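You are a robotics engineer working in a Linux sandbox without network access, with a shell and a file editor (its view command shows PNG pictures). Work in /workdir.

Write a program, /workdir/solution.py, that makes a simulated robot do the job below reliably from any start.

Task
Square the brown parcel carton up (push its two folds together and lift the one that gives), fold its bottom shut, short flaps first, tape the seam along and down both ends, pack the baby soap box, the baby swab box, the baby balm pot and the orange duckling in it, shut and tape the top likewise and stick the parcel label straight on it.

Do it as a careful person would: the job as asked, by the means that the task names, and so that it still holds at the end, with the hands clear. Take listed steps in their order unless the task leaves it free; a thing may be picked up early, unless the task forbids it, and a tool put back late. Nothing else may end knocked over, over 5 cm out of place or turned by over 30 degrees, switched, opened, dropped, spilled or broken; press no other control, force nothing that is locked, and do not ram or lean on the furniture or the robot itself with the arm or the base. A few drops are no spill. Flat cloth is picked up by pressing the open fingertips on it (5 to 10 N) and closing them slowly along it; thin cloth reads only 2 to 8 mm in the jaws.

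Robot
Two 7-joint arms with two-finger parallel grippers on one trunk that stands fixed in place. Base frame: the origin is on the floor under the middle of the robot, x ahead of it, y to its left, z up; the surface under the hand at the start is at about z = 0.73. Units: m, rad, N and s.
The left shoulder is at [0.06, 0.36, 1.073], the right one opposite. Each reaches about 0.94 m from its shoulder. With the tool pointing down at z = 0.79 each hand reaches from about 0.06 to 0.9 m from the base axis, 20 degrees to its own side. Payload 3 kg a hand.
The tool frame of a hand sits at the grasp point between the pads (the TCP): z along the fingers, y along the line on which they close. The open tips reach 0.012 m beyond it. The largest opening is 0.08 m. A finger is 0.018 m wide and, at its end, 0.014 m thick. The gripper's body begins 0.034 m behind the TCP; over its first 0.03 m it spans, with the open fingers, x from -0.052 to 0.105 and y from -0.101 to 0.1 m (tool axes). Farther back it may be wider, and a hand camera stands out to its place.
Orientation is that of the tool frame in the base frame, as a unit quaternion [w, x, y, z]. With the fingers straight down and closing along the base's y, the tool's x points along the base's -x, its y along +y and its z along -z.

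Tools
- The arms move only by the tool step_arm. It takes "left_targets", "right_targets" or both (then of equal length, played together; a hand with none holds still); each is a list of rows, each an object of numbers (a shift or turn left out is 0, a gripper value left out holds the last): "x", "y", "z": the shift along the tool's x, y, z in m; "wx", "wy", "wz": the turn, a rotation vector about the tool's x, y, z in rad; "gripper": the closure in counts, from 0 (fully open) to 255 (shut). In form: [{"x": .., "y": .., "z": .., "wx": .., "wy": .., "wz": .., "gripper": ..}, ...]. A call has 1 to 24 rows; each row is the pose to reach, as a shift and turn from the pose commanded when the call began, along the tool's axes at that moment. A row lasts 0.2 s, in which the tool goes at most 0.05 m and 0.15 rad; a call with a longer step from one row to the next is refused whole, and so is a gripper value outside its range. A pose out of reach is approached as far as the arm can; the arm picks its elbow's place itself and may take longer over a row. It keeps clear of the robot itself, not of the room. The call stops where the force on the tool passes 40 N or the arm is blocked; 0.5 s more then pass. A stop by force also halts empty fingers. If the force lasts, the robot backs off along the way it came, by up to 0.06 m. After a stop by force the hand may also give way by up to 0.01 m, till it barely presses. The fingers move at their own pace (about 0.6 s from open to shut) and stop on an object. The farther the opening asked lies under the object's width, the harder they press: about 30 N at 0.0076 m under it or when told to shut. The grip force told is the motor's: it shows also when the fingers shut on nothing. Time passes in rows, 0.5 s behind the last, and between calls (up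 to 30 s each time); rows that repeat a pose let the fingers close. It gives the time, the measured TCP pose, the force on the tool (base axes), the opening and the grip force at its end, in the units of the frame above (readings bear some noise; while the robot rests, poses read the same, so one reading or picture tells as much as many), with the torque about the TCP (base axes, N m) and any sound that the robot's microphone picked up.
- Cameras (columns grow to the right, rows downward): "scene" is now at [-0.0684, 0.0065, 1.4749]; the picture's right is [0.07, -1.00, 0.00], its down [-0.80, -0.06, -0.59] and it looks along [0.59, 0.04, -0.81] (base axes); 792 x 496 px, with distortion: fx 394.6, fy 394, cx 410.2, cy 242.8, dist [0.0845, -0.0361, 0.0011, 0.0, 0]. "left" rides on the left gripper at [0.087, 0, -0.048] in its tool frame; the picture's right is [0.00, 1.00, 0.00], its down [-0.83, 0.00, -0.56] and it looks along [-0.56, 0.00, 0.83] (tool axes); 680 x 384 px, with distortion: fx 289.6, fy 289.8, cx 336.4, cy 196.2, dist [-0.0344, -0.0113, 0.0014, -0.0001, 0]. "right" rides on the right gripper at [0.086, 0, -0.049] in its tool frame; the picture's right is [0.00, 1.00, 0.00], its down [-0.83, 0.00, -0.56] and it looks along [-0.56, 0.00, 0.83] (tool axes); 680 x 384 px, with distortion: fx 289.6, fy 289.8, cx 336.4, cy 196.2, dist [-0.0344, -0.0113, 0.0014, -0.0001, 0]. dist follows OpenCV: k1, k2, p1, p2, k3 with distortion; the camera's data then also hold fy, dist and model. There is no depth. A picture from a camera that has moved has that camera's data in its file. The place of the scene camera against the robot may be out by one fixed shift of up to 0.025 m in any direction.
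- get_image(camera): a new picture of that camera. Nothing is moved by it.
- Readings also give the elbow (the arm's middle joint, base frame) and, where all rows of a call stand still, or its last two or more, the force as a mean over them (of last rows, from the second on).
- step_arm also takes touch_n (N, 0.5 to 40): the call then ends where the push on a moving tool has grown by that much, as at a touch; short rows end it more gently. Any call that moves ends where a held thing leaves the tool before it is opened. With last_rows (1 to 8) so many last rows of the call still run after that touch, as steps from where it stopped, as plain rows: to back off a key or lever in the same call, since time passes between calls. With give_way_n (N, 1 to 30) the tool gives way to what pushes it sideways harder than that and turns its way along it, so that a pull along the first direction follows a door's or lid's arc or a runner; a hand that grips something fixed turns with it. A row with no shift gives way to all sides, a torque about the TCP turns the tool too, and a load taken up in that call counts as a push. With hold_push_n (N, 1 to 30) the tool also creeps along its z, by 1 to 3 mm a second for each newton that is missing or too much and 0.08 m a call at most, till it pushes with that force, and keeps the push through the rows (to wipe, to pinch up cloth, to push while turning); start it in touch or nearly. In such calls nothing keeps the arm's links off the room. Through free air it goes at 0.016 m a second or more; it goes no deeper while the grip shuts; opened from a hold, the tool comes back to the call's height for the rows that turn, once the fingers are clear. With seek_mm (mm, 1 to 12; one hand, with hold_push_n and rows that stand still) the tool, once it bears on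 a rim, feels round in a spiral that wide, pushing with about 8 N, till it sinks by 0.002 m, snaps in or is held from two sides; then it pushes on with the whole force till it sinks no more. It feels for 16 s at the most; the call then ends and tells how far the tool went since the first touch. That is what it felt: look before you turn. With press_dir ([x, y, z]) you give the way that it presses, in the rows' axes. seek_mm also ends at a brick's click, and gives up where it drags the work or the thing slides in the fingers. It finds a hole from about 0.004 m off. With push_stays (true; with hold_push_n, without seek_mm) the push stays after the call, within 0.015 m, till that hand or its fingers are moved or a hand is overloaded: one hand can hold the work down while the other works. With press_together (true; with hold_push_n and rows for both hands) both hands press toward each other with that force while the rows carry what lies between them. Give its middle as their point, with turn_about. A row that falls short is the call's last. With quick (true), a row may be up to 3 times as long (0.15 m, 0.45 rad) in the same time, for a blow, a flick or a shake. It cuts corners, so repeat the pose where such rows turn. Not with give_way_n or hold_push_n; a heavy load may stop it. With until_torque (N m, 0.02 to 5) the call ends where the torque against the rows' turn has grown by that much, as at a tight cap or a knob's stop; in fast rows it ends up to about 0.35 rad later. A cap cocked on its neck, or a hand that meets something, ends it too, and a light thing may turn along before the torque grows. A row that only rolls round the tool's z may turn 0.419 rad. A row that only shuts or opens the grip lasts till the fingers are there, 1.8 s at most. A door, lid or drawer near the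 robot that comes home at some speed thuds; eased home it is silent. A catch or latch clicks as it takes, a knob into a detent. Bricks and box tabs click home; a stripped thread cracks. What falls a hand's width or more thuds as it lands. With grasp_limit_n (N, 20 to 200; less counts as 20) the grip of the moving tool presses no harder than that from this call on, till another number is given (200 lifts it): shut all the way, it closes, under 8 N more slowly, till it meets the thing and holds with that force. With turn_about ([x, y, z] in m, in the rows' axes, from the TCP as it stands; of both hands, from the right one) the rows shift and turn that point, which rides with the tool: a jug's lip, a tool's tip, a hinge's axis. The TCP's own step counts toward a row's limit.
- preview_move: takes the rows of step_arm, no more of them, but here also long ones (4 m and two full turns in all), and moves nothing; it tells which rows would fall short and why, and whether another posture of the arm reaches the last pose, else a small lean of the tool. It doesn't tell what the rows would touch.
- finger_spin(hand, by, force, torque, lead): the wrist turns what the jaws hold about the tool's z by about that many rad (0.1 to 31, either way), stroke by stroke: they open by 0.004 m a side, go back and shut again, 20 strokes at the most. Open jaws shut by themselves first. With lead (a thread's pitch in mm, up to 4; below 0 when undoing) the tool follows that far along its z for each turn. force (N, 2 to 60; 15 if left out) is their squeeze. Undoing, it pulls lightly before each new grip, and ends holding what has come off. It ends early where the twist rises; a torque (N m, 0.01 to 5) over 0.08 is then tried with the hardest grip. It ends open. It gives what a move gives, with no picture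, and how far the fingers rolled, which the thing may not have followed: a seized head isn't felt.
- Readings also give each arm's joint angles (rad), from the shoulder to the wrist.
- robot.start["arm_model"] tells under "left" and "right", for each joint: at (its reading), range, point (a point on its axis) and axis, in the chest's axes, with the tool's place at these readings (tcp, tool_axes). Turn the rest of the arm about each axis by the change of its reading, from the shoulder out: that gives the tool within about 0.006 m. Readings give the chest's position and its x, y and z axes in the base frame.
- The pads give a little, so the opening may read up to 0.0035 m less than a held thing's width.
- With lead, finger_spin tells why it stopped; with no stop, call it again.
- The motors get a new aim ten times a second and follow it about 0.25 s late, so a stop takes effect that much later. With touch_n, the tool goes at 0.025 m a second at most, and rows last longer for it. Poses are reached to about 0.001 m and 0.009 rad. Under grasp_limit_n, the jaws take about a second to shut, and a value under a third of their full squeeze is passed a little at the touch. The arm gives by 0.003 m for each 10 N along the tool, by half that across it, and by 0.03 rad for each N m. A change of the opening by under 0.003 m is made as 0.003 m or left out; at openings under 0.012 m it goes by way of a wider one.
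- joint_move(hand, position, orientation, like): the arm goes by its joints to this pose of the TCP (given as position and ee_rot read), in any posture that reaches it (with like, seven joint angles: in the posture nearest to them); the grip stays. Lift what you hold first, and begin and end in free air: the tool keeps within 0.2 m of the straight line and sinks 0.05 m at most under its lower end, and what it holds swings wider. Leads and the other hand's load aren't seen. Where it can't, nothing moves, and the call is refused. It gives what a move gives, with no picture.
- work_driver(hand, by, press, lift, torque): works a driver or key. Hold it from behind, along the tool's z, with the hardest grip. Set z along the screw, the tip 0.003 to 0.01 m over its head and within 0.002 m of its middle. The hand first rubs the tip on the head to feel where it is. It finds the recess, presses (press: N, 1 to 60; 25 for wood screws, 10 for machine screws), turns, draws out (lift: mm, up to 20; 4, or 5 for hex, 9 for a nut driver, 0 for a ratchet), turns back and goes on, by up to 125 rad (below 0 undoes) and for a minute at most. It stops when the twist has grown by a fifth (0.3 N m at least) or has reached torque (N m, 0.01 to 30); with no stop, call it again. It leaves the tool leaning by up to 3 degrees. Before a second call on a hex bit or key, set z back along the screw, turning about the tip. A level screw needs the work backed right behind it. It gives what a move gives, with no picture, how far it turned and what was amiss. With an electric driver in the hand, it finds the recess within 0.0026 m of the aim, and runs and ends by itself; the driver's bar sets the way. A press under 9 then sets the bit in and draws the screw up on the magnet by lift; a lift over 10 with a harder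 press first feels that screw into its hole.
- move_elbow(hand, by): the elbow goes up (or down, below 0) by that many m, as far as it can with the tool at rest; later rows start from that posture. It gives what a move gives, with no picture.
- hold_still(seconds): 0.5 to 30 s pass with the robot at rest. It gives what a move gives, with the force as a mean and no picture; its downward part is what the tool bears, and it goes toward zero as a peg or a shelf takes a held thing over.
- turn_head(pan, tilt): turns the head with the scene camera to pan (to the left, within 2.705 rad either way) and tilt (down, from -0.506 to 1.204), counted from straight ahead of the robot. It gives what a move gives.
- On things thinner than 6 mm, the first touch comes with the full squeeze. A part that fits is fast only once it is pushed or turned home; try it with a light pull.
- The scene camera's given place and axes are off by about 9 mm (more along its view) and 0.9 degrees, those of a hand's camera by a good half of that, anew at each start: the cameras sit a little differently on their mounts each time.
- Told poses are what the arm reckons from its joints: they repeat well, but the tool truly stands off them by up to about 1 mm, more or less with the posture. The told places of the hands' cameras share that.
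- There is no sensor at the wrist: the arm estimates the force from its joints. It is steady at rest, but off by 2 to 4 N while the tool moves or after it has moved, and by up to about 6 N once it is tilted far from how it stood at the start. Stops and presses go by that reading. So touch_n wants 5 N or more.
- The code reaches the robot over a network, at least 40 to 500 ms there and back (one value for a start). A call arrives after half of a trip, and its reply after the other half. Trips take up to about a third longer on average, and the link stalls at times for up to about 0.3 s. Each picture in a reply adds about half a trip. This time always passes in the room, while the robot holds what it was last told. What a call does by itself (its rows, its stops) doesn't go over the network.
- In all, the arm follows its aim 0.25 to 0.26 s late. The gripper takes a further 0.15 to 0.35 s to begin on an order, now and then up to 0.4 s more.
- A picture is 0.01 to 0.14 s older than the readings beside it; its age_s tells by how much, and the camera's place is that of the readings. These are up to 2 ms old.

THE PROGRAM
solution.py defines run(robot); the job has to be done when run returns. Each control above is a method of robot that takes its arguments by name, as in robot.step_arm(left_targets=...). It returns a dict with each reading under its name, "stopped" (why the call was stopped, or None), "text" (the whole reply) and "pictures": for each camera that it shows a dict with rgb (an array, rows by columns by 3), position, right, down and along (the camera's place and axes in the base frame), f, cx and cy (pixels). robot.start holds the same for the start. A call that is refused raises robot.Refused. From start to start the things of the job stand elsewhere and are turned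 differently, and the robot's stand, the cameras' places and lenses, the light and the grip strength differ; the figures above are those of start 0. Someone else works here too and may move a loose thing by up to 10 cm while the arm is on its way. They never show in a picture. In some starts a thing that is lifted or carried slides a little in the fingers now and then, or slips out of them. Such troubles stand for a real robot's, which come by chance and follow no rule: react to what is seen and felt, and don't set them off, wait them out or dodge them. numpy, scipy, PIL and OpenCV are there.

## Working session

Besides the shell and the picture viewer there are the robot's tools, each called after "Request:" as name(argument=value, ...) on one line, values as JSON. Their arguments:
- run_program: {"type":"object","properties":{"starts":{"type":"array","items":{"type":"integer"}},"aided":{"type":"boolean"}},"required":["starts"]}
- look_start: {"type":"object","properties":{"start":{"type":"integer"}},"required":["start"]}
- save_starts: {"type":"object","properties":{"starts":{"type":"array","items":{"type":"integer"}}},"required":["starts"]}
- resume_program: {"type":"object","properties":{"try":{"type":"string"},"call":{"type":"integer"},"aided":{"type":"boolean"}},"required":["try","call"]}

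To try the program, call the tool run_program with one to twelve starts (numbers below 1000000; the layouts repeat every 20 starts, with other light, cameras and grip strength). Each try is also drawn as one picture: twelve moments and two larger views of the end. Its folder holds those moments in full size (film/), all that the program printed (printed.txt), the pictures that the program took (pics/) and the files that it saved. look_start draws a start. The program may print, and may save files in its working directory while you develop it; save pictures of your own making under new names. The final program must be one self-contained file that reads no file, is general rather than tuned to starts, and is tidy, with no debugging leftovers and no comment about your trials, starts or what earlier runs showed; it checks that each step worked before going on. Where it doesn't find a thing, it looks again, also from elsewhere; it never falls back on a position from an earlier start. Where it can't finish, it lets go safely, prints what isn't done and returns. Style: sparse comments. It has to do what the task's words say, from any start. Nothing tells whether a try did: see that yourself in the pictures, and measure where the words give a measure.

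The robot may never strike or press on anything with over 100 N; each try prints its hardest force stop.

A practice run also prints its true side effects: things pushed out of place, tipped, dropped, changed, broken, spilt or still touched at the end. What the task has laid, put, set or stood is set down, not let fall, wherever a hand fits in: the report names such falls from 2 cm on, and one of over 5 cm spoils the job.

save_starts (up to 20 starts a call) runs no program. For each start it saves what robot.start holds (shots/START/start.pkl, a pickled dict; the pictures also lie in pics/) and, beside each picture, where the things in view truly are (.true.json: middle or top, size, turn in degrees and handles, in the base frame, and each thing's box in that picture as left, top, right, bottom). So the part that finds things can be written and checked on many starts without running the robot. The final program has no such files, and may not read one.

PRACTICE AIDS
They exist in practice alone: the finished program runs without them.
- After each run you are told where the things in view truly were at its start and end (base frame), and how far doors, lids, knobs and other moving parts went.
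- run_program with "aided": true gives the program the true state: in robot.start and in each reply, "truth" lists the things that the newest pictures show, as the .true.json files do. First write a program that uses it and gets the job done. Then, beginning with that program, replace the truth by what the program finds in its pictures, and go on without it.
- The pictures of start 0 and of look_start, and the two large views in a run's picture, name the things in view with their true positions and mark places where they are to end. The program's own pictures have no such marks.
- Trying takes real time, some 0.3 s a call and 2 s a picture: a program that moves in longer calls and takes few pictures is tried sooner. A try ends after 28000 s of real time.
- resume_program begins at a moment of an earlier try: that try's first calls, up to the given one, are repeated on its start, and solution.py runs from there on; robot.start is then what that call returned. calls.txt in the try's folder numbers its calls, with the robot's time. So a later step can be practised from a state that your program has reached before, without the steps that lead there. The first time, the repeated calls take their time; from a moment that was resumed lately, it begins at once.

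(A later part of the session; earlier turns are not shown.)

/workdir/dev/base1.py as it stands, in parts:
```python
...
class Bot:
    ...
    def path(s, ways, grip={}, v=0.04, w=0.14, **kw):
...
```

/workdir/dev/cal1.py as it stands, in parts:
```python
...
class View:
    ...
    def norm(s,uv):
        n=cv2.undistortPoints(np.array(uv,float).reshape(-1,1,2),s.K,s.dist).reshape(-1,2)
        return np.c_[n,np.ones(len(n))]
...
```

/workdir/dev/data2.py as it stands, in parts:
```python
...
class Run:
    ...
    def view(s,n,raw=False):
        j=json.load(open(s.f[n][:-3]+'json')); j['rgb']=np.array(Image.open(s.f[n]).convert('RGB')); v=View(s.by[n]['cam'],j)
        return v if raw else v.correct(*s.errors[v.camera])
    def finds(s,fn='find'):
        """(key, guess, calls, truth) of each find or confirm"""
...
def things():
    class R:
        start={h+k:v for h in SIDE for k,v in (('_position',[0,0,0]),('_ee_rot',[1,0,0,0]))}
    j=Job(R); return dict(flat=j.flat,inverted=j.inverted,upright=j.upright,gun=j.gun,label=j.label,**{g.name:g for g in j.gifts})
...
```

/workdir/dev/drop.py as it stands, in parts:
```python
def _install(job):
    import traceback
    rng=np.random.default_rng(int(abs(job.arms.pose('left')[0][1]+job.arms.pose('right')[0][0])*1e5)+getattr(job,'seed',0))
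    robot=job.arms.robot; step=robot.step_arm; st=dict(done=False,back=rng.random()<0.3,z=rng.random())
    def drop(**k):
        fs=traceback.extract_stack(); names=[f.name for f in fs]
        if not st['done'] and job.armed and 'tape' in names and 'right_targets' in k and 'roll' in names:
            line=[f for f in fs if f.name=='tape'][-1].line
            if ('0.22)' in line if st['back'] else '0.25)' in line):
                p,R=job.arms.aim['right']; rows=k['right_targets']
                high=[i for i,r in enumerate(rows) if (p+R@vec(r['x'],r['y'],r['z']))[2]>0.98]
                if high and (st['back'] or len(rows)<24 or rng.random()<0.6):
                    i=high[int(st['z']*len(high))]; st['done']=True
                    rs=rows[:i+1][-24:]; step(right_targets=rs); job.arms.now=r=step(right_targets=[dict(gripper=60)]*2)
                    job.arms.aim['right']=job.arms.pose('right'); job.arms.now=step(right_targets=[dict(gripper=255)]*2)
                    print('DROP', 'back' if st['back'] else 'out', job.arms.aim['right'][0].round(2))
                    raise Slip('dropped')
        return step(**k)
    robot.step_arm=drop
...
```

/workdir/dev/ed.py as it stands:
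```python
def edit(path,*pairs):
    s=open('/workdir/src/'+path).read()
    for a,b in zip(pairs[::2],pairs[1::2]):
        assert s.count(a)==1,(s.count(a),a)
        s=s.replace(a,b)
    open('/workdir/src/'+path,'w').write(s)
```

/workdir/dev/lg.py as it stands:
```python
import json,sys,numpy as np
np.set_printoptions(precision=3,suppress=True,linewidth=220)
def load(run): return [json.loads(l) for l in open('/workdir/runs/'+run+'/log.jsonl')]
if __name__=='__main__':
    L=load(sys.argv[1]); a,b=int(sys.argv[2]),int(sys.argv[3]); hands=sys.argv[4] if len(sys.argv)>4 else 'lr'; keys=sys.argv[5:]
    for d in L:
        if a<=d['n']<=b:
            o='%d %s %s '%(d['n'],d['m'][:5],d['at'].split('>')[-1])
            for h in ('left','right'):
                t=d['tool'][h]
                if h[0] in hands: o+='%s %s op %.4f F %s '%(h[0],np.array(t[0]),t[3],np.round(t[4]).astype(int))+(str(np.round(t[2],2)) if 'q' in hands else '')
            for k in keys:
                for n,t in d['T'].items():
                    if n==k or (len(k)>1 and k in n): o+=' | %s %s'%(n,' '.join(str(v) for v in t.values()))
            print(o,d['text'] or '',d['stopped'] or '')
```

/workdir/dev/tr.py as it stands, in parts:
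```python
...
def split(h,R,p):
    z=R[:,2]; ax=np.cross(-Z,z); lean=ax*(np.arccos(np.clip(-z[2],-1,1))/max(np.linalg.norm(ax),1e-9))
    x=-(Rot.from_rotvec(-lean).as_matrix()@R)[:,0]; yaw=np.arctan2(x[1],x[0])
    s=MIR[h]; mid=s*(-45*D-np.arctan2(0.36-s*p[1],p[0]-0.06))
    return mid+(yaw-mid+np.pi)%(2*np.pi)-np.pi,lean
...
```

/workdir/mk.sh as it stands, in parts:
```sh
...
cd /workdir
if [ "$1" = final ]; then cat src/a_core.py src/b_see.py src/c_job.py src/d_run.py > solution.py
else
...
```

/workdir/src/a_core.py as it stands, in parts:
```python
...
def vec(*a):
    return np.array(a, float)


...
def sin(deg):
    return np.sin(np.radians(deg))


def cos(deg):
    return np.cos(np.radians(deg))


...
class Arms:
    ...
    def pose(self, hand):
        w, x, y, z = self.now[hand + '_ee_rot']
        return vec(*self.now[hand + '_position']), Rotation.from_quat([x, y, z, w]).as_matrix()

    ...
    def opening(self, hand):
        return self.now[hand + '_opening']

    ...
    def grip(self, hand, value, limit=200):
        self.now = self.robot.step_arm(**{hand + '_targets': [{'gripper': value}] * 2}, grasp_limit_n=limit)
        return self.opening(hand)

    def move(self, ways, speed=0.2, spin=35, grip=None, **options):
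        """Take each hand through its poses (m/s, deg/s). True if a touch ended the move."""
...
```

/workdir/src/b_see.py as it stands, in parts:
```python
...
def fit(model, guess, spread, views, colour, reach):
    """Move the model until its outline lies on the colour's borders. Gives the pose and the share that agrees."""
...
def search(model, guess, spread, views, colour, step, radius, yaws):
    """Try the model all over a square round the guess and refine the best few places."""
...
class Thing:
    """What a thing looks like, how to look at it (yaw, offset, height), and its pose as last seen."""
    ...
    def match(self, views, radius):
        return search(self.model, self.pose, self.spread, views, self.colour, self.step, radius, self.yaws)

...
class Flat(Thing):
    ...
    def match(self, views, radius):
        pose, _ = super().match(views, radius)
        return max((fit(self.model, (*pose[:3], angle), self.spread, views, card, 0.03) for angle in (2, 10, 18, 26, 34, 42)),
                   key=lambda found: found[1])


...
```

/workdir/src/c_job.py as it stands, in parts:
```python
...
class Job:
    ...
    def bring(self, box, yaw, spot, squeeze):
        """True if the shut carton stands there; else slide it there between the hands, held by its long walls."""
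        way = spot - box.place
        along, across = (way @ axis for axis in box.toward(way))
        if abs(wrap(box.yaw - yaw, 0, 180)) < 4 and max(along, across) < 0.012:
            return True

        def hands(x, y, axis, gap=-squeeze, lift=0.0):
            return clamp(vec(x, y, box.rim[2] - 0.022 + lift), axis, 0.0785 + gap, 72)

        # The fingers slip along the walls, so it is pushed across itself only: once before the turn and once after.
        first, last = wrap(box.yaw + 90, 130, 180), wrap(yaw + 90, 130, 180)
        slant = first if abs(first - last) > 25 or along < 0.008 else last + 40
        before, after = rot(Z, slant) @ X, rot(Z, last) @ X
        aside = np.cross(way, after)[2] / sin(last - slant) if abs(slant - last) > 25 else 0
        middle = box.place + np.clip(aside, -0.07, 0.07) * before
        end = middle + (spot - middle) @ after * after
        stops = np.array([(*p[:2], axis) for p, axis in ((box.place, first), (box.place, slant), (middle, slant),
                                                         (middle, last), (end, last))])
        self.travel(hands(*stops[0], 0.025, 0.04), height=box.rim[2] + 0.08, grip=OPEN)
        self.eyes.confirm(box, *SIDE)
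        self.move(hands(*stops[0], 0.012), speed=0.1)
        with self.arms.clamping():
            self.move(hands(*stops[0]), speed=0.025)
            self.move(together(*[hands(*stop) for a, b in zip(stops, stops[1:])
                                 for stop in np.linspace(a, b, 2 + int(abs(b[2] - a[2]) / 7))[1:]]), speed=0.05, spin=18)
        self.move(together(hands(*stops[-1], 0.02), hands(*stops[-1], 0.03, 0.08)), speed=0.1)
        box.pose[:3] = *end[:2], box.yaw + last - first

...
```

Request:
resume_program(try="104_start10", call=278, aided=true)

```text
start 10: the program ran to its end; ended at 977 s after 123 calls; force stops 0; side effects: none; picture: runs/105_start10/film.png
truly, at the start (base frame, m): brown parcel carton middle [0.549, -0.197, 0.732], turned 11.0 degrees; baby soap box middle [0.57, 0.155, 0.754], turned -72.0 degrees; brown parcel carton inside top [0.559, -0.245, 0.808], turned 11.0 degrees; baby swab box middle [0.534, 0.021, 0.759], turned -62.0 degrees; baby balm pot middle [0.49, 0.119, 0.758], turned -156.0 degrees; orange duckling middle [0.614, 0.057, 0.761], turned 134.0 degrees; parcel label middle [0.734, 0.09, 0.805], turned -88.0 degrees; gift board middle [0.554, 0.087, 0.734], turned -156.0 degrees; brown parcel carton front top flap middle [0.53, -0.105, 0.732], turned to 0.0 degrees (shut 90.0, open 0.0); brown parcel carton left top flap middle [0.502, -0.115, 0.738], turned to 0.0 degrees (shut 90.0, open 0.0); brown parcel carton left bottom flap middle [0.537, -0.291, 0.738], turned to 0.0 degrees (shut 90.0, open 0.0); label feeder middle [0.76, 0.091, 0.767], turned -88.0 degrees; brown parcel carton left wall middle [0.52, -0.203, 0.738], turned to 2.0 degrees (shut 90.0, open 0.0); brown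 parcel carton back top flap middle [0.677, -0.075, 0.741], turned to 0.0 degrees (shut 90.0, open 0.0); brown parcel carton front bottom flap middle [0.568, -0.289, 0.732], turned to 0.0 degrees (shut 90.0, open 0.0); brown parcel carton back wall middle [0.696, -0.167, 0.741], turned to 178.0 degrees (shut 90.0, open 0.0)
truly, at the end (base frame, m): brown parcel carton middle [0.444, -0.13, 0.861], turned -155.0 degrees; baby soap box middle [0.57, 0.155, 0.754], turned -72.0 degrees; brown parcel carton inside top [0.477, -0.199, 0.911], turned -155.0 degrees; baby swab box middle [0.534, 0.021, 0.759], turned -62.0 degrees; baby balm pot middle [0.49, 0.119, 0.758], turned -156.0 degrees; orange duckling middle [0.614, 0.057, 0.761], turned 134.0 degrees; parcel label middle [0.734, 0.091, 0.805], turned -88.0 degrees; blue tape gun middle [0.566, -0.65, 0.759], turned 0.0 degrees; brown parcel carton front bottom flap middle [0.46, -0.164, 0.917], turned to 90.3 degrees (shut 90.0, open 0.0); brown parcel carton left bottom flap middle [0.538, -0.17, 0.913], turned to 89.9 degrees (shut 90.0, open 0.0); brown parcel carton right bottom flap middle [0.414, -0.229, 0.913], turned to 89.9 degrees (shut 90.0, open 0.0); brown parcel carton back bottom flap middle [0.492, -0.235, 0.917], turned to 90.2 degrees (shut 90.0, open 0.0); brown parcel carton left wall middle [0.573, -0.154, 0.861], turned to 89.6 degrees (shut 90.0, open 0.0); brown parcel carton right wall middle [0.38, -0.245, 0.861], turned to 89.6 degrees (shut 90.0, open 0.0); brown parcel carton front top flap middle [0.445, -0.131, 0.768], turned to 1.4 degrees (shut 90.0, open 0.0); brown parcel carton back wall middle [0.509, -0.269, 0.861], turned to 90.4 degrees (shut 90.0, open 0.0)
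truly, parts that move: brown parcel carton front top flap turns from 90 (shut) to 0 (open) degrees: 0 at the start, -0.4 to 3 on the way, 1.4 at the end; brown parcel carton left top flap turns from 90 (shut) to 0 (open) degrees: 0 at the start, -1.6 to 0.4 on the way, -1 at the end; brown parcel carton left bottom flap turns from 90 (shut) to 0 (open) degrees: 0 at the start, 0 to 113.7 on the way, 89.9 at the end; brown parcel carton left wall turns from 90 (shut) to 0 (open) degrees: 2 at the start, 2 to 135 on the way, 89.6 at the end; brown parcel carton back top flap turns from 90 (shut) to 0 (open) degrees: 0 at the start, -1.1 to 2.3 on the way, -0.1 at the end; brown parcel carton front bottom flap turns from 90 (shut) to 0 (open) degrees: 0 at the start, -0.4 to 90.3 on the way, 90.3 at the end; brown parcel carton back wall turns from 90 (shut) to 0 (open) degrees: 178 at the start, 45 to 178 on the way, 90.4 at the end; brown parcel carton back bottom flap turns from 90 (shut) to 0 (open) degrees: 0 at the start, -25.2 to 90.3 on the way, 90.2 at the end
```

```bash
cd /workdir; grep -v "find carton" runs/105_start10/full.txt; python3 dev/lg.py 105_start10 306 400 r tape c | grep -v look | grep -v snap | grep -v _gun | cut -c1-200
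```

```text
== 4 tape the bottom call 278 t=645
  306 find gun 0.689 -0.014 -159 err -1 -1 0 share 0.86
== 4 tape the bottom call 315 t=764
  326 find gun 0.366 -0.612 -162 err 1 -2 1 share 0.99
  329 confirm gun 0.366 -0.612 -162 err 1 -2 1
== 4 tape the bottom call 339 t=818
  354 find gun 0.707 -0.701 -0 err 1 -1 -0 share 0.99
== 4 tape the bottom call 356 t=856
  363 find gun 0.706 -0.701 -0 err 0 -1 -0 share 0.99
  367 confirm gun 0.706 -0.701 -0 err 0 -1 -0
  373 confirm carton 0.477 -0.201 24 89 84 84 49 54 err 2 -1 -1 -1 -3 -3 3 1
== 4 tape the bottom call 401 t=976
307 step_ drag:1049 r [ 0.666 -0.095  1.081] op 0.0800 F [0 1 2]  | blue tape gun [0.84, -0.009, 0.759] -159.0 0 | c [0.444, -0.13, 0.861] -155.0 90  
308 joint drag:1049 r [ 0.786 -0.042  1.08 ] op 0.0800 F [-1  2  1]  | blue tape gun [0.84, -0.009, 0.759] -159.0 0 | c [0.444, -0.13, 0.861] -155.0 90  
309 step_ drag:1049 r [ 0.807 -0.033  0.848] op 0.0000 F [-2  3  1]  | blue tape gun [0.84, -0.009, 0.759] -159.0 0 | c [0.444, -0.13, 0.861] -155.0 90  
310 step_ drag:1050 r [ 0.807 -0.033  0.802] op 0.0000 F [-1  1  1]  | blue tape gun [0.84, -0.009, 0.759] -159.0 0 | c [0.444, -0.13, 0.861] -155.0 90  stopped in row 14 (right hand): the force on th
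311 step_ drag:1053 r [ 0.796 -0.257  0.801] op 0.0000 F [-2  6  6]  | blue tape gun [0.814, -0.204, 0.759] -135.0 0 | c [0.444, -0.13, 0.861] -155.0 90  
312 step_ drag:1053 r [ 0.703 -0.454  0.802] op 0.0000 F [2 5 8]  | blue tape gun [0.725, -0.402, 0.759] -138.0 0 | c [0.444, -0.13, 0.861] -155.0 90  
313 step_ drag:1053 r [ 0.526 -0.609  0.801] op 0.0000 F [2 4 8]  | blue tape gun [0.564, -0.568, 0.759] -157.0 0 | c [0.444, -0.13, 0.861] -155.0 90  
314 step_ drag:1053 r [ 0.474 -0.654  0.802] op 0.0000 F [ 2  6 10]  | blue tape gun [0.516, -0.617, 0.759] -163.0 0 | c [0.444, -0.13, 0.861] -155.0 90  
315 step_ drag:1055 r [ 0.473 -0.656  1.079] op 0.0000 F [-2  2  1]  | blue tape gun [0.515, -0.617, 0.759] -163.0 0 | c [0.444, -0.13, 0.861] -155.0 90  
371 joint tape:1425 r [ 0.525 -0.668  0.859] op 0.0220 F [ 0  3 -4]  | blue tape gun [0.565, -0.65, 0.859] 0.0 0 | c [0.444, -0.13, 0.861] -155.0 90  
372 step_ tape:1425 r [ 0.525 -0.667  0.859] op 0.0220 F [ 0  3 -3]  | blue tape gun [0.565, -0.65, 0.859] 0.0 0 | c [0.444, -0.13, 0.861] -155.0 90  
374 step_ tape:1427 r [ 0.525 -0.667  0.859] op 0.0220 F [ 0  3 -4]  | blue tape gun [0.565, -0.65, 0.859] 0.0 0 | c [0.444, -0.131, 0.861] -155.0 90  
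375 step_ tape:1428 r [ 0.663 -0.118  1.072] op 0.0220 F [-1  2 -1]  | blue tape gun [0.673, -0.114, 1.029] -153.0 90 | c [0.444, -0.131, 0.861] -155.0 90  
376 step_ tape:1429 r [ 0.675 -0.112  1.033] op 0.0220 F [-2  4 -2]  | blue tape gun [0.679, -0.11, 0.989] -156.0 90 | c [0.444, -0.131, 0.861] -155.0 90  
377 step_ tape:1431 r [ 0.658 -0.12   1.034] op 0.0220 F [ 6  6 -1]  | blue tape gun [0.664, -0.118, 0.991] -155.0 90 | c [0.443, -0.132, 0.862] -155.0 90 ['heard: rip'] 
378 step_ tape:1434 r [ 0.651 -0.123  1.088] op 0.0224 F [0 5 0]  | blue tape gun [0.659, -0.12, 1.045] -154.0 90 | c [0.444, -0.131, 0.862] -155.0 90 ['heard: rip'] 
379 step_ tape:1436 r [ 0.562 -0.163  1.117] op 0.0220 F [-1  3  1]  | blue tape gun [0.585, -0.153, 1.081] 23.0 90 | c [0.444, -0.13, 0.861] -155.0 90  
380 step_ tape:1436 r [ 0.544 -0.171  1.116] op 0.0220 F [-1  4  1]  | blue tape gun [0.569, -0.161, 1.08] 23.0 90 | c [0.444, -0.13, 0.861] -155.0 90 ['heard: rip'] 
381 step_ tape:1441 r [ 0.544 -0.171  1.116] op 0.0220 F [-1  3  1]  | blue tape gun [0.568, -0.161, 1.08] 22.0 90 | c [0.443, -0.129, 0.861] -155.0 90  
382 step_ tape:1442 r [ 0.544 -0.171  1.115] op 0.0220 F [-1  4  3]  | blue tape gun [0.569, -0.161, 1.08] 23.0 90 | c [0.443, -0.13, 0.861] -155.0 90  
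383 step_ tape:1443 r [ 0.544 -0.171  1.116] op 0.0220 F [-1  4  2]  | blue tape gun [0.569, -0.161, 1.08] 22.0 89 | c [0.444, -0.13, 0.861] -155.0 90  
384 step_ tape:1446 r [ 0.51  -0.187  1.115] op 0.0220 F [0 4 8]  | blue tape gun [0.535, -0.175, 1.08] 24.0 90 | c [0.444, -0.131, 0.861] -155.0 90 ['heard: rip'] 
385 step_ tape:1446 r [ 0.464 -0.207  1.115] op 0.0220 F [1 5 6]  | blue tape gun [0.489, -0.196, 1.08] 24.0 90 | c [0.444, -0.131, 0.861] -155.0 90 ['heard: rip, rip'] 
386 step_ tape:1446 r [ 0.419 -0.228  1.115] op 0.0220 F [0 5 7]  | blue tape gun [0.444, -0.217, 1.08] 24.0 90 | c [0.444, -0.131, 0.861] -155.0 90 ['heard: rip, rip'] 
387 step_ tape:1446 r [ 0.373 -0.248  1.115] op 0.0220 F [0 3 9]  | blue tape gun [0.399, -0.237, 1.08] 24.0 90 | c [0.444, -0.131, 0.861] -155.0 90 ['heard: rip, rip'] 
388 step_ tape:1447 r [ 0.297 -0.281  1.09 ] op 0.0220 F [-2  5 -2]  | blue tape gun [0.33, -0.267, 1.065] 24.0 90 | c [0.444, -0.131, 0.861] -155.0 90  
389 step_ tape:1447 r [ 0.238 -0.308  1.03 ] op 0.0220 F [ 0  4 -2]  | blue tape gun [0.278, -0.291, 1.021] 23.0 90 | c [0.444, -0.131, 0.861] -155.0 90  
390 step_ tape:1448 r [ 0.252 -0.302  0.995] op 0.0218 F [-11  -2   0]  | blue tape gun [0.292, -0.284, 0.984] 24.0 90 | c [0.445, -0.13, 0.861] -154.0 90 ['heard: rip, rip'] 
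391 step_ tape:1449 r [ 0.281 -0.288  1.054] op 0.0220 F [-1  4 -1]  | blue tape gun [0.313, -0.274, 1.026] 24.0 90 | c [0.445, -0.13, 0.861] -155.0 90  
393 step_ tape:1449 r [ 0.323 -0.27   1.142] op 0.0220 F [ 1  3 -2]  | blue tape gun [0.345, -0.26, 1.104] 23.0 90 | c [0.445, -0.13, 0.861] -155.0 90  
394 step_ tape:1450 r [ 0.324 -0.27   1.141] op 0.0220 F [ 1  3 -2]  | blue tape gun [0.346, -0.26, 1.104] 23.0 90 | c [0.444, -0.13, 0.861] -155.0 90  
395 step_ tape:1451 r [ 0.323 -0.27   1.141] op 0.0220 F [-1  2 -3]  | blue tape gun [0.346, -0.261, 1.104] 23.0 90 | c [0.444, -0.13, 0.861] -155.0 90  
396 step_ tape:1452 r [ 0.476 -0.443  1.141] op 0.0220 F [ 0  3 -2]  | blue tape gun [0.499, -0.433, 1.104] 23.0 90 | c [0.444, -0.13, 0.861] -155.0 90  
```

```bash
cd /workdir; ls runs | tail -3; cat > dev/br.py <<'E'
import glob,json,sys,os,re,pickle,numpy as np
for d in sorted(sum([glob.glob('/workdir/runs/'+g) for g in sys.argv[1:]],[])):
    if not os.path.exists(d+'/full.txt'): continue
    t=open(d+'/full.txt').read(); m=re.search(r"plan (\{.*\})",t)
    if not m: continue
    P=eval(m.group(1)); out=[]
    for k,key in ((4,'tape_spot'),(5,'flip_spot'),(12,'tape_spot'),(13,None)):
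        parts=[p for p in t.split('== ') if p.startswith('%d '%k)]
        seq=[]
        for p in parts:
            f=re.search(r'(?:find|confirm) carton (\S+) (\S+) (\S+)',p)
            if f:
                x,y,a=map(float,f.groups()); 
                if not seq or np.hypot(x-seq[-1][0],y-seq[-1][1])>0.006 or abs(a-seq[-1][2])>5: seq.append((x,y,a))
        if key:
            s=np.array(P[key][:2]); a=np.radians(seq[-1][2]) if seq else 0; u=np.array([np.cos(a),np.sin(a)]); u*=np.sign(u[0])
            out.append('%d:'%k+','.join('%+d'%round(1e3*(np.array(q[:2])-s)@u) for q in seq[:(None if k!=5 else -1)]))
        else: out.append('%d:n%d'%(k,len(seq)))
    print(d.split('/')[-1],'edge %.2f'%P['edge'],*out)
E
python3 dev/br.py '087*' '095*' '099*' '104*'
```

```text
104_start2
104_start5
105_start10
087_start61 edge 0.24 4:-24,-40,+2 5:+18,+44,+1 12: 13:n0
087_start63 edge 0.24 4:+3,-6 5:-14,-32 12:-9,-6 13:n4
087_start64 edge 0.34 4:+4,-13,+2 5:-9,-28 12:+6,+1 13:n4
087_start66 edge 0.34 4:+8,+8 5:-1,-17,+1 12:+8,+4 13:n4
087_start67 edge 0.28 4:+7,+9 5:-1,-13 12:-7,-4 13:n4
087_start68 edge 0.29 4:+7,-3 5:-11,-11 12:-49,-74 13:n0
087_start70 edge 0.39 4:+16,-14,+0 5:-7,+29 12:-7,-23,+1 13:n4
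087_start71 edge 0.24 4:+6,+2 5:-7,-26,+0 12:-28,-41,+1 13:n3
095_start100 edge 0.24 4:+0,-10 5:-17,-15,+2 12:-16,-7 13:n3
095_start102 edge 0.39 4:+34,-67,-4 5:-27,-13,+6 12:+33,-7 13:n0
095_start103 edge 0.24 4:+10,-20,+4 5:-5,-18 12:-10,-12,+4 13:n3
095_start105 edge 0.24 4:+5,-19,-2 5:-6,-16,+0 12:-15,-4 13:n3
095_start106 edge 0.34 4:+10,-16,+4 5: 12: 13:n0
095_start107 edge 0.29 4:+7,-11 5:-16,-15,+4 12:-10,-5 13:n2
095_start112 edge 0.29 4:+4,-9 5:-15,-15,+3 12:-10,-6 13:n2
095_start114 edge 0.34 4:+8,-1 5:-9,-10 12: 13:n0
095_start117 edge 0.34 4:+5,-8 5:-13,-14 12:+2,-6 13:n3
095_start119 edge 0.29 4:+7,-10 5:-17,-11 12:-8,-8 13:n3
099_start121 edge 0.23 4:-26,-14,-2 5:+11,-14,+1 12:-48,-10 13:n3
099_start124 edge 0.34 4:+8,-13,+3 5:-3,-16,+0 12:+8,-5 13:n3
099_start126 edge 0.34 4:+5,-14,+0 5: 12: 13:n0
099_start128 edge 0.29 4:+9,-14,+4 5:-6,-12,+1 12:-52,-7 13:n3
099_start129 edge 0.24 4:+1,-5 5:-12,-16 12:-8,-4 13:n3
099_start131 edge 0.24 4:+2,-17,+1 5:-7,-17 12:-28,-7 13:n0
099_start133 edge 0.23 4:+4,-3 5:-9,-9 12:-8,-5 13:n3
099_start135 edge 0.33 4:-8,-13,+5 5:+3,-12 12:-43,-8 13:n3
099_start136 edge 0.29 4:+6,-8 5:-16,-15,+2 12:-10,-8 13:n3
099_start138 edge 0.24 4:+2,-10 5:-16,-7 12:-5,-5 13:n3
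104_start0 edge 0.24 4:-1,+5 5: 12: 13:n0
104_start1 edge 0.24 4:-31,-20,+0 5: 12: 13:n0
104_start10 edge 0.39 4:+19,-32,+33,-21,+24,-7 5: 12: 13:n0
104_start12 edge 0.29 4:+7,-20,+3 5: 12: 13:n0
104_start17 edge 0.34 4:+5,-14,+0 5: 12: 13:n0
104_start19 edge 0.29 4:+5,-6 5: 12: 13:n0
104_start2 edge 0.39 4: 5: 12: 13:n0
104_start5 edge 0.24 4:+6,-20,+7 5: 12: 13:n0
```

```bash
cd /workdir; python3 dev/lg.py 104_start10 190 216 lr c | grep -v "look\|snap" | cut -c1-190; echo; python3 - <<'E'
import json
for e in map(json.loads,open('/workdir/runs/099_start133/log.jsonl')):
    if e.get('stopped') and 'as was asked' not in e['stopped']: print(e['n'],e['at'],e['stopped'][:110])
E
for r in 124:333 133:82 138:444; do grep -B2 -A4 "^  ${r#*:} confirm" runs/099_start${r%:*}/full.txt | cut -c1-120; echo; done
```

```text
190 joint bring:1328 l [0.42  0.499 1.12 ] op 0.0796 F [0 2 0] r [ 0.508 -0.317  0.996] op 0.0796 F [-1  1  1]  | c [0.422, -0.142, 0.861] -154.0 90  
191 joint bring:1328 l [ 0.406 -0.109  0.997] op 0.0796 F [-1  2 -1] r [ 0.508 -0.316  0.996] op 0.0796 F [-1  2  3]  | c [0.422, -0.142, 0.861] -154.0 90  
192 step_ bring:1328 l [ 0.405 -0.109  0.935] op 0.0796 F [-1  1  0] r [ 0.508 -0.316  0.935] op 0.0796 F [-1  3  2]  | c [0.422, -0.142, 0.861] -154.0 90  
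195 step_ bring:1330 l [ 0.411 -0.12   0.894] op 0.0796 F [0 2 1] r [ 0.502 -0.305  0.895] op 0.0796 F [-1  3  1]  | c [0.422, -0.142, 0.861] -154.0 90  
196 step_ bring:1332 l [ 0.417 -0.131  0.893] op 0.0796 F [-3  6  1] r [ 0.497 -0.294  0.895] op 0.0796 F [ 1 -3  1]  | c [0.422, -0.144, 0.861] -154.0 90  
197 step_ bring:1333 l [ 0.441 -0.166  0.894] op 0.0796 F [-4  5 -1] r [ 0.564 -0.3    0.895] op 0.0796 F [ 3 -3  3]  | c [0.478, -0.151, 0.861] -138.0 90  
198 step_ bring:1333 l [ 0.445 -0.115  0.894] op 0.0796 F [-3  6  0] r [ 0.524 -0.279  0.895] op 0.0796 F [ 1 -5  1]  | c [0.481, -0.113, 0.861] -154.0 90  
199 step_ bring:1335 l [ 0.432 -0.087  0.974] op 0.0796 F [-1  1  0] r [ 0.538 -0.305  0.974] op 0.0796 F [0 3 0]  | c [0.481, -0.113, 0.861] -154.0 90  
207 joint bring:1328 l [0.42  0.5   1.119] op 0.0796 F [0 0 0] r [ 0.564 -0.289  0.996] op 0.0796 F [-2  3  1]  | c [0.481, -0.113, 0.861] -154.0 90  
208 joint bring:1328 l [ 0.464 -0.08   0.996] op 0.0796 F [0 1 1] r [ 0.564 -0.288  0.997] op 0.0796 F [-1  2  2]  | c [0.481, -0.113, 0.861] -154.0 90  
209 step_ bring:1328 l [ 0.464 -0.079  0.934] op 0.0796 F [-1  1  1] r [ 0.564 -0.288  0.935] op 0.0796 F [-2  3  3]  | c [0.481, -0.113, 0.861] -154.0 90  
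212 step_ bring:1330 l [ 0.471 -0.092  0.894] op 0.0796 F [0 1 1] r [ 0.559 -0.277  0.894] op 0.0796 F [0 3 1]  | c [0.481, -0.113, 0.861] -154.0 90  
213 step_ bring:1332 l [ 0.476 -0.102  0.894] op 0.0796 F [-4  7  0] r [ 0.554 -0.266  0.895] op 0.0796 F [ 2 -4  1]  | c [0.483, -0.114, 0.861] -154.0 90  
214 step_ bring:1333 l [ 0.403 -0.101  0.893] op 0.0796 F [-5  5  0] r [ 0.534 -0.227  0.895] op 0.0796 F [ 5 -2  0]  | c [0.408, -0.116, 0.861] -134.0 90  
215 step_ bring:1333 l [ 0.445 -0.116  0.893] op 0.0796 F [-4  6  0] r [ 0.524 -0.279  0.895] op 0.0796 F [ 1 -3  2]  | c [0.432, -0.137, 0.861] -154.0 90  
216 step_ bring:1335 l [ 0.432 -0.088  0.975] op 0.0796 F [ 0  1 -1] r [ 0.537 -0.305  0.975] op 0.0796 F [-1  5  1]  | c [0.432, -0.137, 0.861] -154.0 90  

621 stick:1451>lay_label:1476 stopped in row 1 (left hand): the force on the tool passed its limit at 40 N (the readings are from after the 
== 6 open the top call 322 t=788
  330 find carton 0.484 -0.161 -1 92 -2 -1 -44 -45 err -0 -1 -1 2 -1 -1 -0 -1 share 0.75
  333 confirm carton 0.484 -0.161 -1 92 -2 -1 -44 -45 err -0 -1 -1 2 -1 -1 -0 -1
    at 333 step:1633 open_up:1145 lead:1185 confirm2:1607 confirm:760
== 6 open the top call 336 t=820
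  341 find carton 0.484 -0.161 -1 93 -2 -0 -45 -45 err -0 -1 -1 2 -0 -1 -1 -2 share 0.74
  344 confirm carton 0.484 -0.161 -1 93 -2 -0 -45 -45 err -0 -1 -1 2 -0 -1 -1 -2

== 2 square the carton up call 65 t=115
  75 find carton 0.280 -0.167 2 3 err -1 1 -0 1 share 0.74
  82 confirm carton 0.280 -0.167 2 3 err -1 1 -0 1
    at 82 step:1633 square:963 break_open:1003 confirm2:1607 confirm:760
== 2 square the carton up call 86 t=152
  93 find carton 0.280 -0.167 2 4 err -1 1 -0 2 share 0.80
  100 confirm carton 0.280 -0.167 2 4 err -1 1 -0 2

  429 find carton 0.455 -0.159 269 90 -44 -46 -45 -42 err 1 -0 0 0 -0 -2 -1 1 share 0.77
  433 find duckling 0.465 0.121 36 err 0 0 1 share 0.99
  444 confirm carton 0.455 -0.159 269 90 -44 -46 -45 -42 err 1 -0 0 0 -0 -2 -1 1
    at 444 step:1633 <lambda>:856 pack:1368 confirm2:1607 confirm:760
== 10 pack the orange duckling call 454 t=1008
  463 find carton 0.455 -0.160 269 90 -45 -45 -45 -42 err 1 -1 0 -0 -1 -1 -1 1 share 0.78
  467 find duckling 0.465 0.122 34 err 1 0 0 share 0.99
```

```bash
cd /workdir; python3 dev/lg.py 099_start133 612 628 l "parcel label" | cut -c1-210; python3 - <<'E'
import json,glob,numpy as np
for d in sorted(glob.glob('/workdir/runs/09[59]_*')):
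    L=[e for e in map(json.loads,open(d+'/log.jsonl')) if 'lay_label' in e['at'].split('>')[-1] and e['m']=='step_arm']
    if L: print(d[-8:],[(round(e['tool']['left'][0][2],3),round(np.linalg.norm(e['tool']['left'][4]))) for e in L[1:10] if e['tool']['left'][0][2]<0.84])
E
```

```text
612 joint lay_label:1469 l [0.5   0.186 1.   ] op 0.0796 F [-1  1  1]  | parcel label [0.588, 0.157, 0.805] -108.0 0  
613 step_ lay_label:1470 l [0.5   0.187 0.809] op 0.0333 F [-1  2  1]  | parcel label [0.588, 0.157, 0.805] -108.0 0  
614 get_i snap:708 l [0.5   0.187 0.809] op 0.0333 F [-1  2  1]  | parcel label [0.588, 0.157, 0.805] -108.0 0  
615 step_ lay_label:1472 l [0.543 0.173 0.809] op 0.0333 F [-2  1  2]  | parcel label [0.588, 0.157, 0.805] -108.0 0  
616 step_ lay_label:1475 l [0.545 0.172 0.813] op 0.0333 F [-1  2  0]  | parcel label [0.588, 0.157, 0.805] -108.0 0  
617 step_ lay_label:1476 l [0.545 0.172 0.813] op 0.0173 F [-1  2  0]  | parcel label [0.592, 0.156, 0.807] -107.0 2  
618 step_ lay_label:1475 l [0.547 0.171 0.821] op 0.0173 F [-3  3  0]  | parcel label [0.593, 0.156, 0.811] -107.0 0  
619 step_ lay_label:1476 l [0.548 0.171 0.821] op 0.0088 F [-1  2  0]  | parcel label [0.597, 0.155, 0.812] -108.0 2  
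620 step_ lay_label:1475 l [0.549 0.17  0.826] op 0.0088 F [-1  3 -1]  | parcel label [0.597, 0.154, 0.815] -108.0 10  
621 step_ lay_label:1476 l [0.551 0.169 0.83 ] op 0.0003 F [-2  1  6]  | parcel label [0.588, 0.157, 0.831] -108.0 45  stopped in row 1 (left hand): the force on the tool passed its limit at 40 N (the readings 
622 step_ lay_label:1477 l [0.463 0.198 0.896] op 0.0003 F [-2  2  0]  | parcel label [0.494, 0.187, 0.853] -108.0 56  
623 step_ lay_label:1478 l [0.462 0.198 1.003] op 0.0003 F [-2  3  1]  | parcel label [0.492, 0.188, 0.959] -108.0 56  
624 step_ lay_label:1478 l [ 0.476 -0.127  0.96 ] op 0.0003 F [-2  1  0]  | parcel label [0.508, -0.136, 0.916] -105.0 55  
625 get_i snap:708 l [ 0.476 -0.127  0.96 ] op 0.0003 F [-2  1  0]  | parcel label [0.508, -0.136, 0.916] -105.0 54  
626 step_ lay_label:1480 l [ 0.441 -0.119  0.874] op 0.0003 F [ 0  5 11]  | parcel label [0.487, -0.131, 0.861] -105.0 1  
627 joint lay_label:1482 l [ 0.441 -0.119  0.874] op 0.0003 F [ 1  4 10]  | parcel label [0.487, -0.131, 0.861] -105.0 0  
628 step_ lay_label:1482 l [ 0.441 -0.119  0.874] op 0.0003 F [ 1  4 10]  | parcel label [0.487, -0.131, 0.861] -105.0 0  
start100 [(0.809, 2), (0.809, 2), (0.814, 1), (0.814, 1), (0.821, 1), (0.821, 1), (0.826, 1), (0.827, 3)]
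start103 [(0.808, 2), (0.809, 2), (0.814, 2), (0.814, 1), (0.821, 3), (0.822, 3), (0.826, 2), (0.827, 2)]
start105 [(0.808, 1), (0.809, 1), (0.813, 3), (0.814, 3), (0.821, 3), (0.821, 2), (0.826, 1), (0.827, 3)]
start107 [(0.809, 3), (0.809, 4), (0.814, 5), (0.814, 5), (0.822, 7), (0.821, 3), (0.826, 2), (0.828, 3)]
start112 [(0.809, 4), (0.809, 3), (0.814, 4), (0.814, 3), (0.82, 4), (0.82, 4), (0.826, 5), (0.827, 6)]
start117 [(0.809, 2), (0.808, 1), (0.814, 1), (0.814, 1), (0.821, 1), (0.821, 1), (0.827, 1), (0.827, 9)]
start119 [(0.808, 5), (0.809, 4), (0.814, 3), (0.814, 3), (0.822, 4), (0.821, 4), (0.826, 3), (0.826, 8)]
start121 [(0.809, 4), (0.809, 6), (0.815, 6), (0.815, 7), (0.822, 7), (0.822, 6), (0.827, 4), (0.828, 4)]
start124 [(0.808, 4), (0.808, 3), (0.814, 3), (0.814, 4), (0.821, 6), (0.821, 4), (0.826, 3), (0.828, 7)]
start128 [(0.809, 2), (0.808, 3), (0.814, 3), (0.814, 3), (0.821, 4), (0.821, 4), (0.826, 2), (0.827, 9)]
start129 [(0.808, 2), (0.809, 2), (0.814, 2), (0.814, 2), (0.821, 1), (0.82, 1), (0.825, 2), (0.826, 4)]
start133 [(0.809, 2), (0.809, 3), (0.813, 2), (0.813, 2), (0.821, 4), (0.821, 2), (0.826, 3), (0.83, 7)]
start135 [(0.809, 1), (0.809, 1), (0.814, 2), (0.814, 1), (0.821, 3), (0.821, 2), (0.826, 3), (0.826, 5)]
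start136 [(0.809, 2), (0.809, 2), (0.814, 3), (0.814, 3), (0.821, 3), (0.821, 2), (0.825, 2), (0.826, 1)]
start138 [(0.809, 2), (0.809, 2), (0.815, 3), (0.814, 2), (0.821, 3), (0.821, 3), (0.826, 3), (0.827, 3)]
```

```bash
cd /workdir; cat > /tmp/cf.py <<'E'
exec(open('/workdir/dev/data2.py').read())
from multiprocessing import Pool
def one(name):
    r=Run(name); out=[]
    for key,guess,calls,T in r.finds('confirm'):
        th=things()[key]
        if key not in ('flat','inverted','upright'): continue
        th.pose=vec(*guess); vs=[r.view(n) for n in calls]
        _,here=fit(th.model,th.pose,0.1*th.spread,vs,th.colour,0.008); pose,there=Thing.match(th,vs,0.12); d=np.linalg.norm(pose[:2]-th.pose[:2])
        # the same look, had the carton been expected 3 cm and 8 cm away
        alt=[]
        for s in (vec(0.02,0.022),vec(-0.06,0.05)):
            th.pose=vec(*guess); th.pose[:2]+=s
            _,h=fit(th.model,th.pose,0.1*th.spread,vs,th.colour,0.008); p,t=Thing.match(th,vs,0.12); alt.append(t-h if np.linalg.norm(p[:2]-th.pose[:2])>0.012 else 0)
        out.append((name,calls[-1],r.by[calls[-1]]['at'].split('>')[0].split(':')[0],here,there,d,*alt))
    return out
R=sum(Pool(4).map(one,['099_start124','099_start133','099_start138','099_start136']),[])
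for x in R:
    if x[5]>0.012 and x[4]>x[3]+0.03: print(x[:3],np.round(x[3:],2))
A=np.array([x[6:] for x in R]); print(len(R),[ (t,np.round((A>t).mean(0),2)) for t in (0.1,0.15,0.2,0.25)])
E
nproc; time python3 /tmp/cf.py
```

```text
2
('099_start124', 333, 'lead') [0.67 0.8  0.03 0.51 0.51]
('099_start124', 344, 'lead') [0.62 0.7  0.05 0.48 0.42]
('099_start124', 640, 'bring') [0.34 0.43 0.01 0.29 0.34]
('099_start133', 82, 'break_open') [0.38 0.63 0.06 0.29 0.22]
('099_start138', 444, 'pack') [0.53 0.7  0.04 0.6  0.66]
('099_start138', 626, 'bring') [0.43 0.49 0.01 0.28 0.41]
94 [(0.1, array([0.96, 0.96])), (0.15, array([0.93, 0.9 ])), (0.2, array([0.85, 0.83])), (0.25, array([0.81, 0.82]))]
real	0m28.482s
user	0m53.646s
sys	0m0.569s
```

```bash
cd /workdir; python3 - <<'E'
import sys; sys.path.insert(0,'dev')
from ed import edit
edit('c_job.py',
'''        middle = box.place + np.clip(aside, -0.07, 0.07) * before
''','''        middle = box.place + np.clip(aside, -0.07, 0.07) * (1 if slant == first else 0.75) * before
''')
edit('a_core.py','''grasp_limit_n=limit)
        return self.opening(hand)''','''grasp_limit_n=limit)
        if self.now['stopped']:
            self.aim[hand] = self.pose(hand)
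        return self.opening(hand)''')
E
sed -i "s/if high and (st\['back'\] or len(rows)<24 or rng.random()<0.6):/if high:/; s/back=rng.random()<0.3/back=rng.random()<0.35/" dev/drop.py; rm -rf src_106; cp -r src src_106; HOOK="$(cat dev/drop.py)" ./mk.sh 0 4 5
```

```text
(no output)
```

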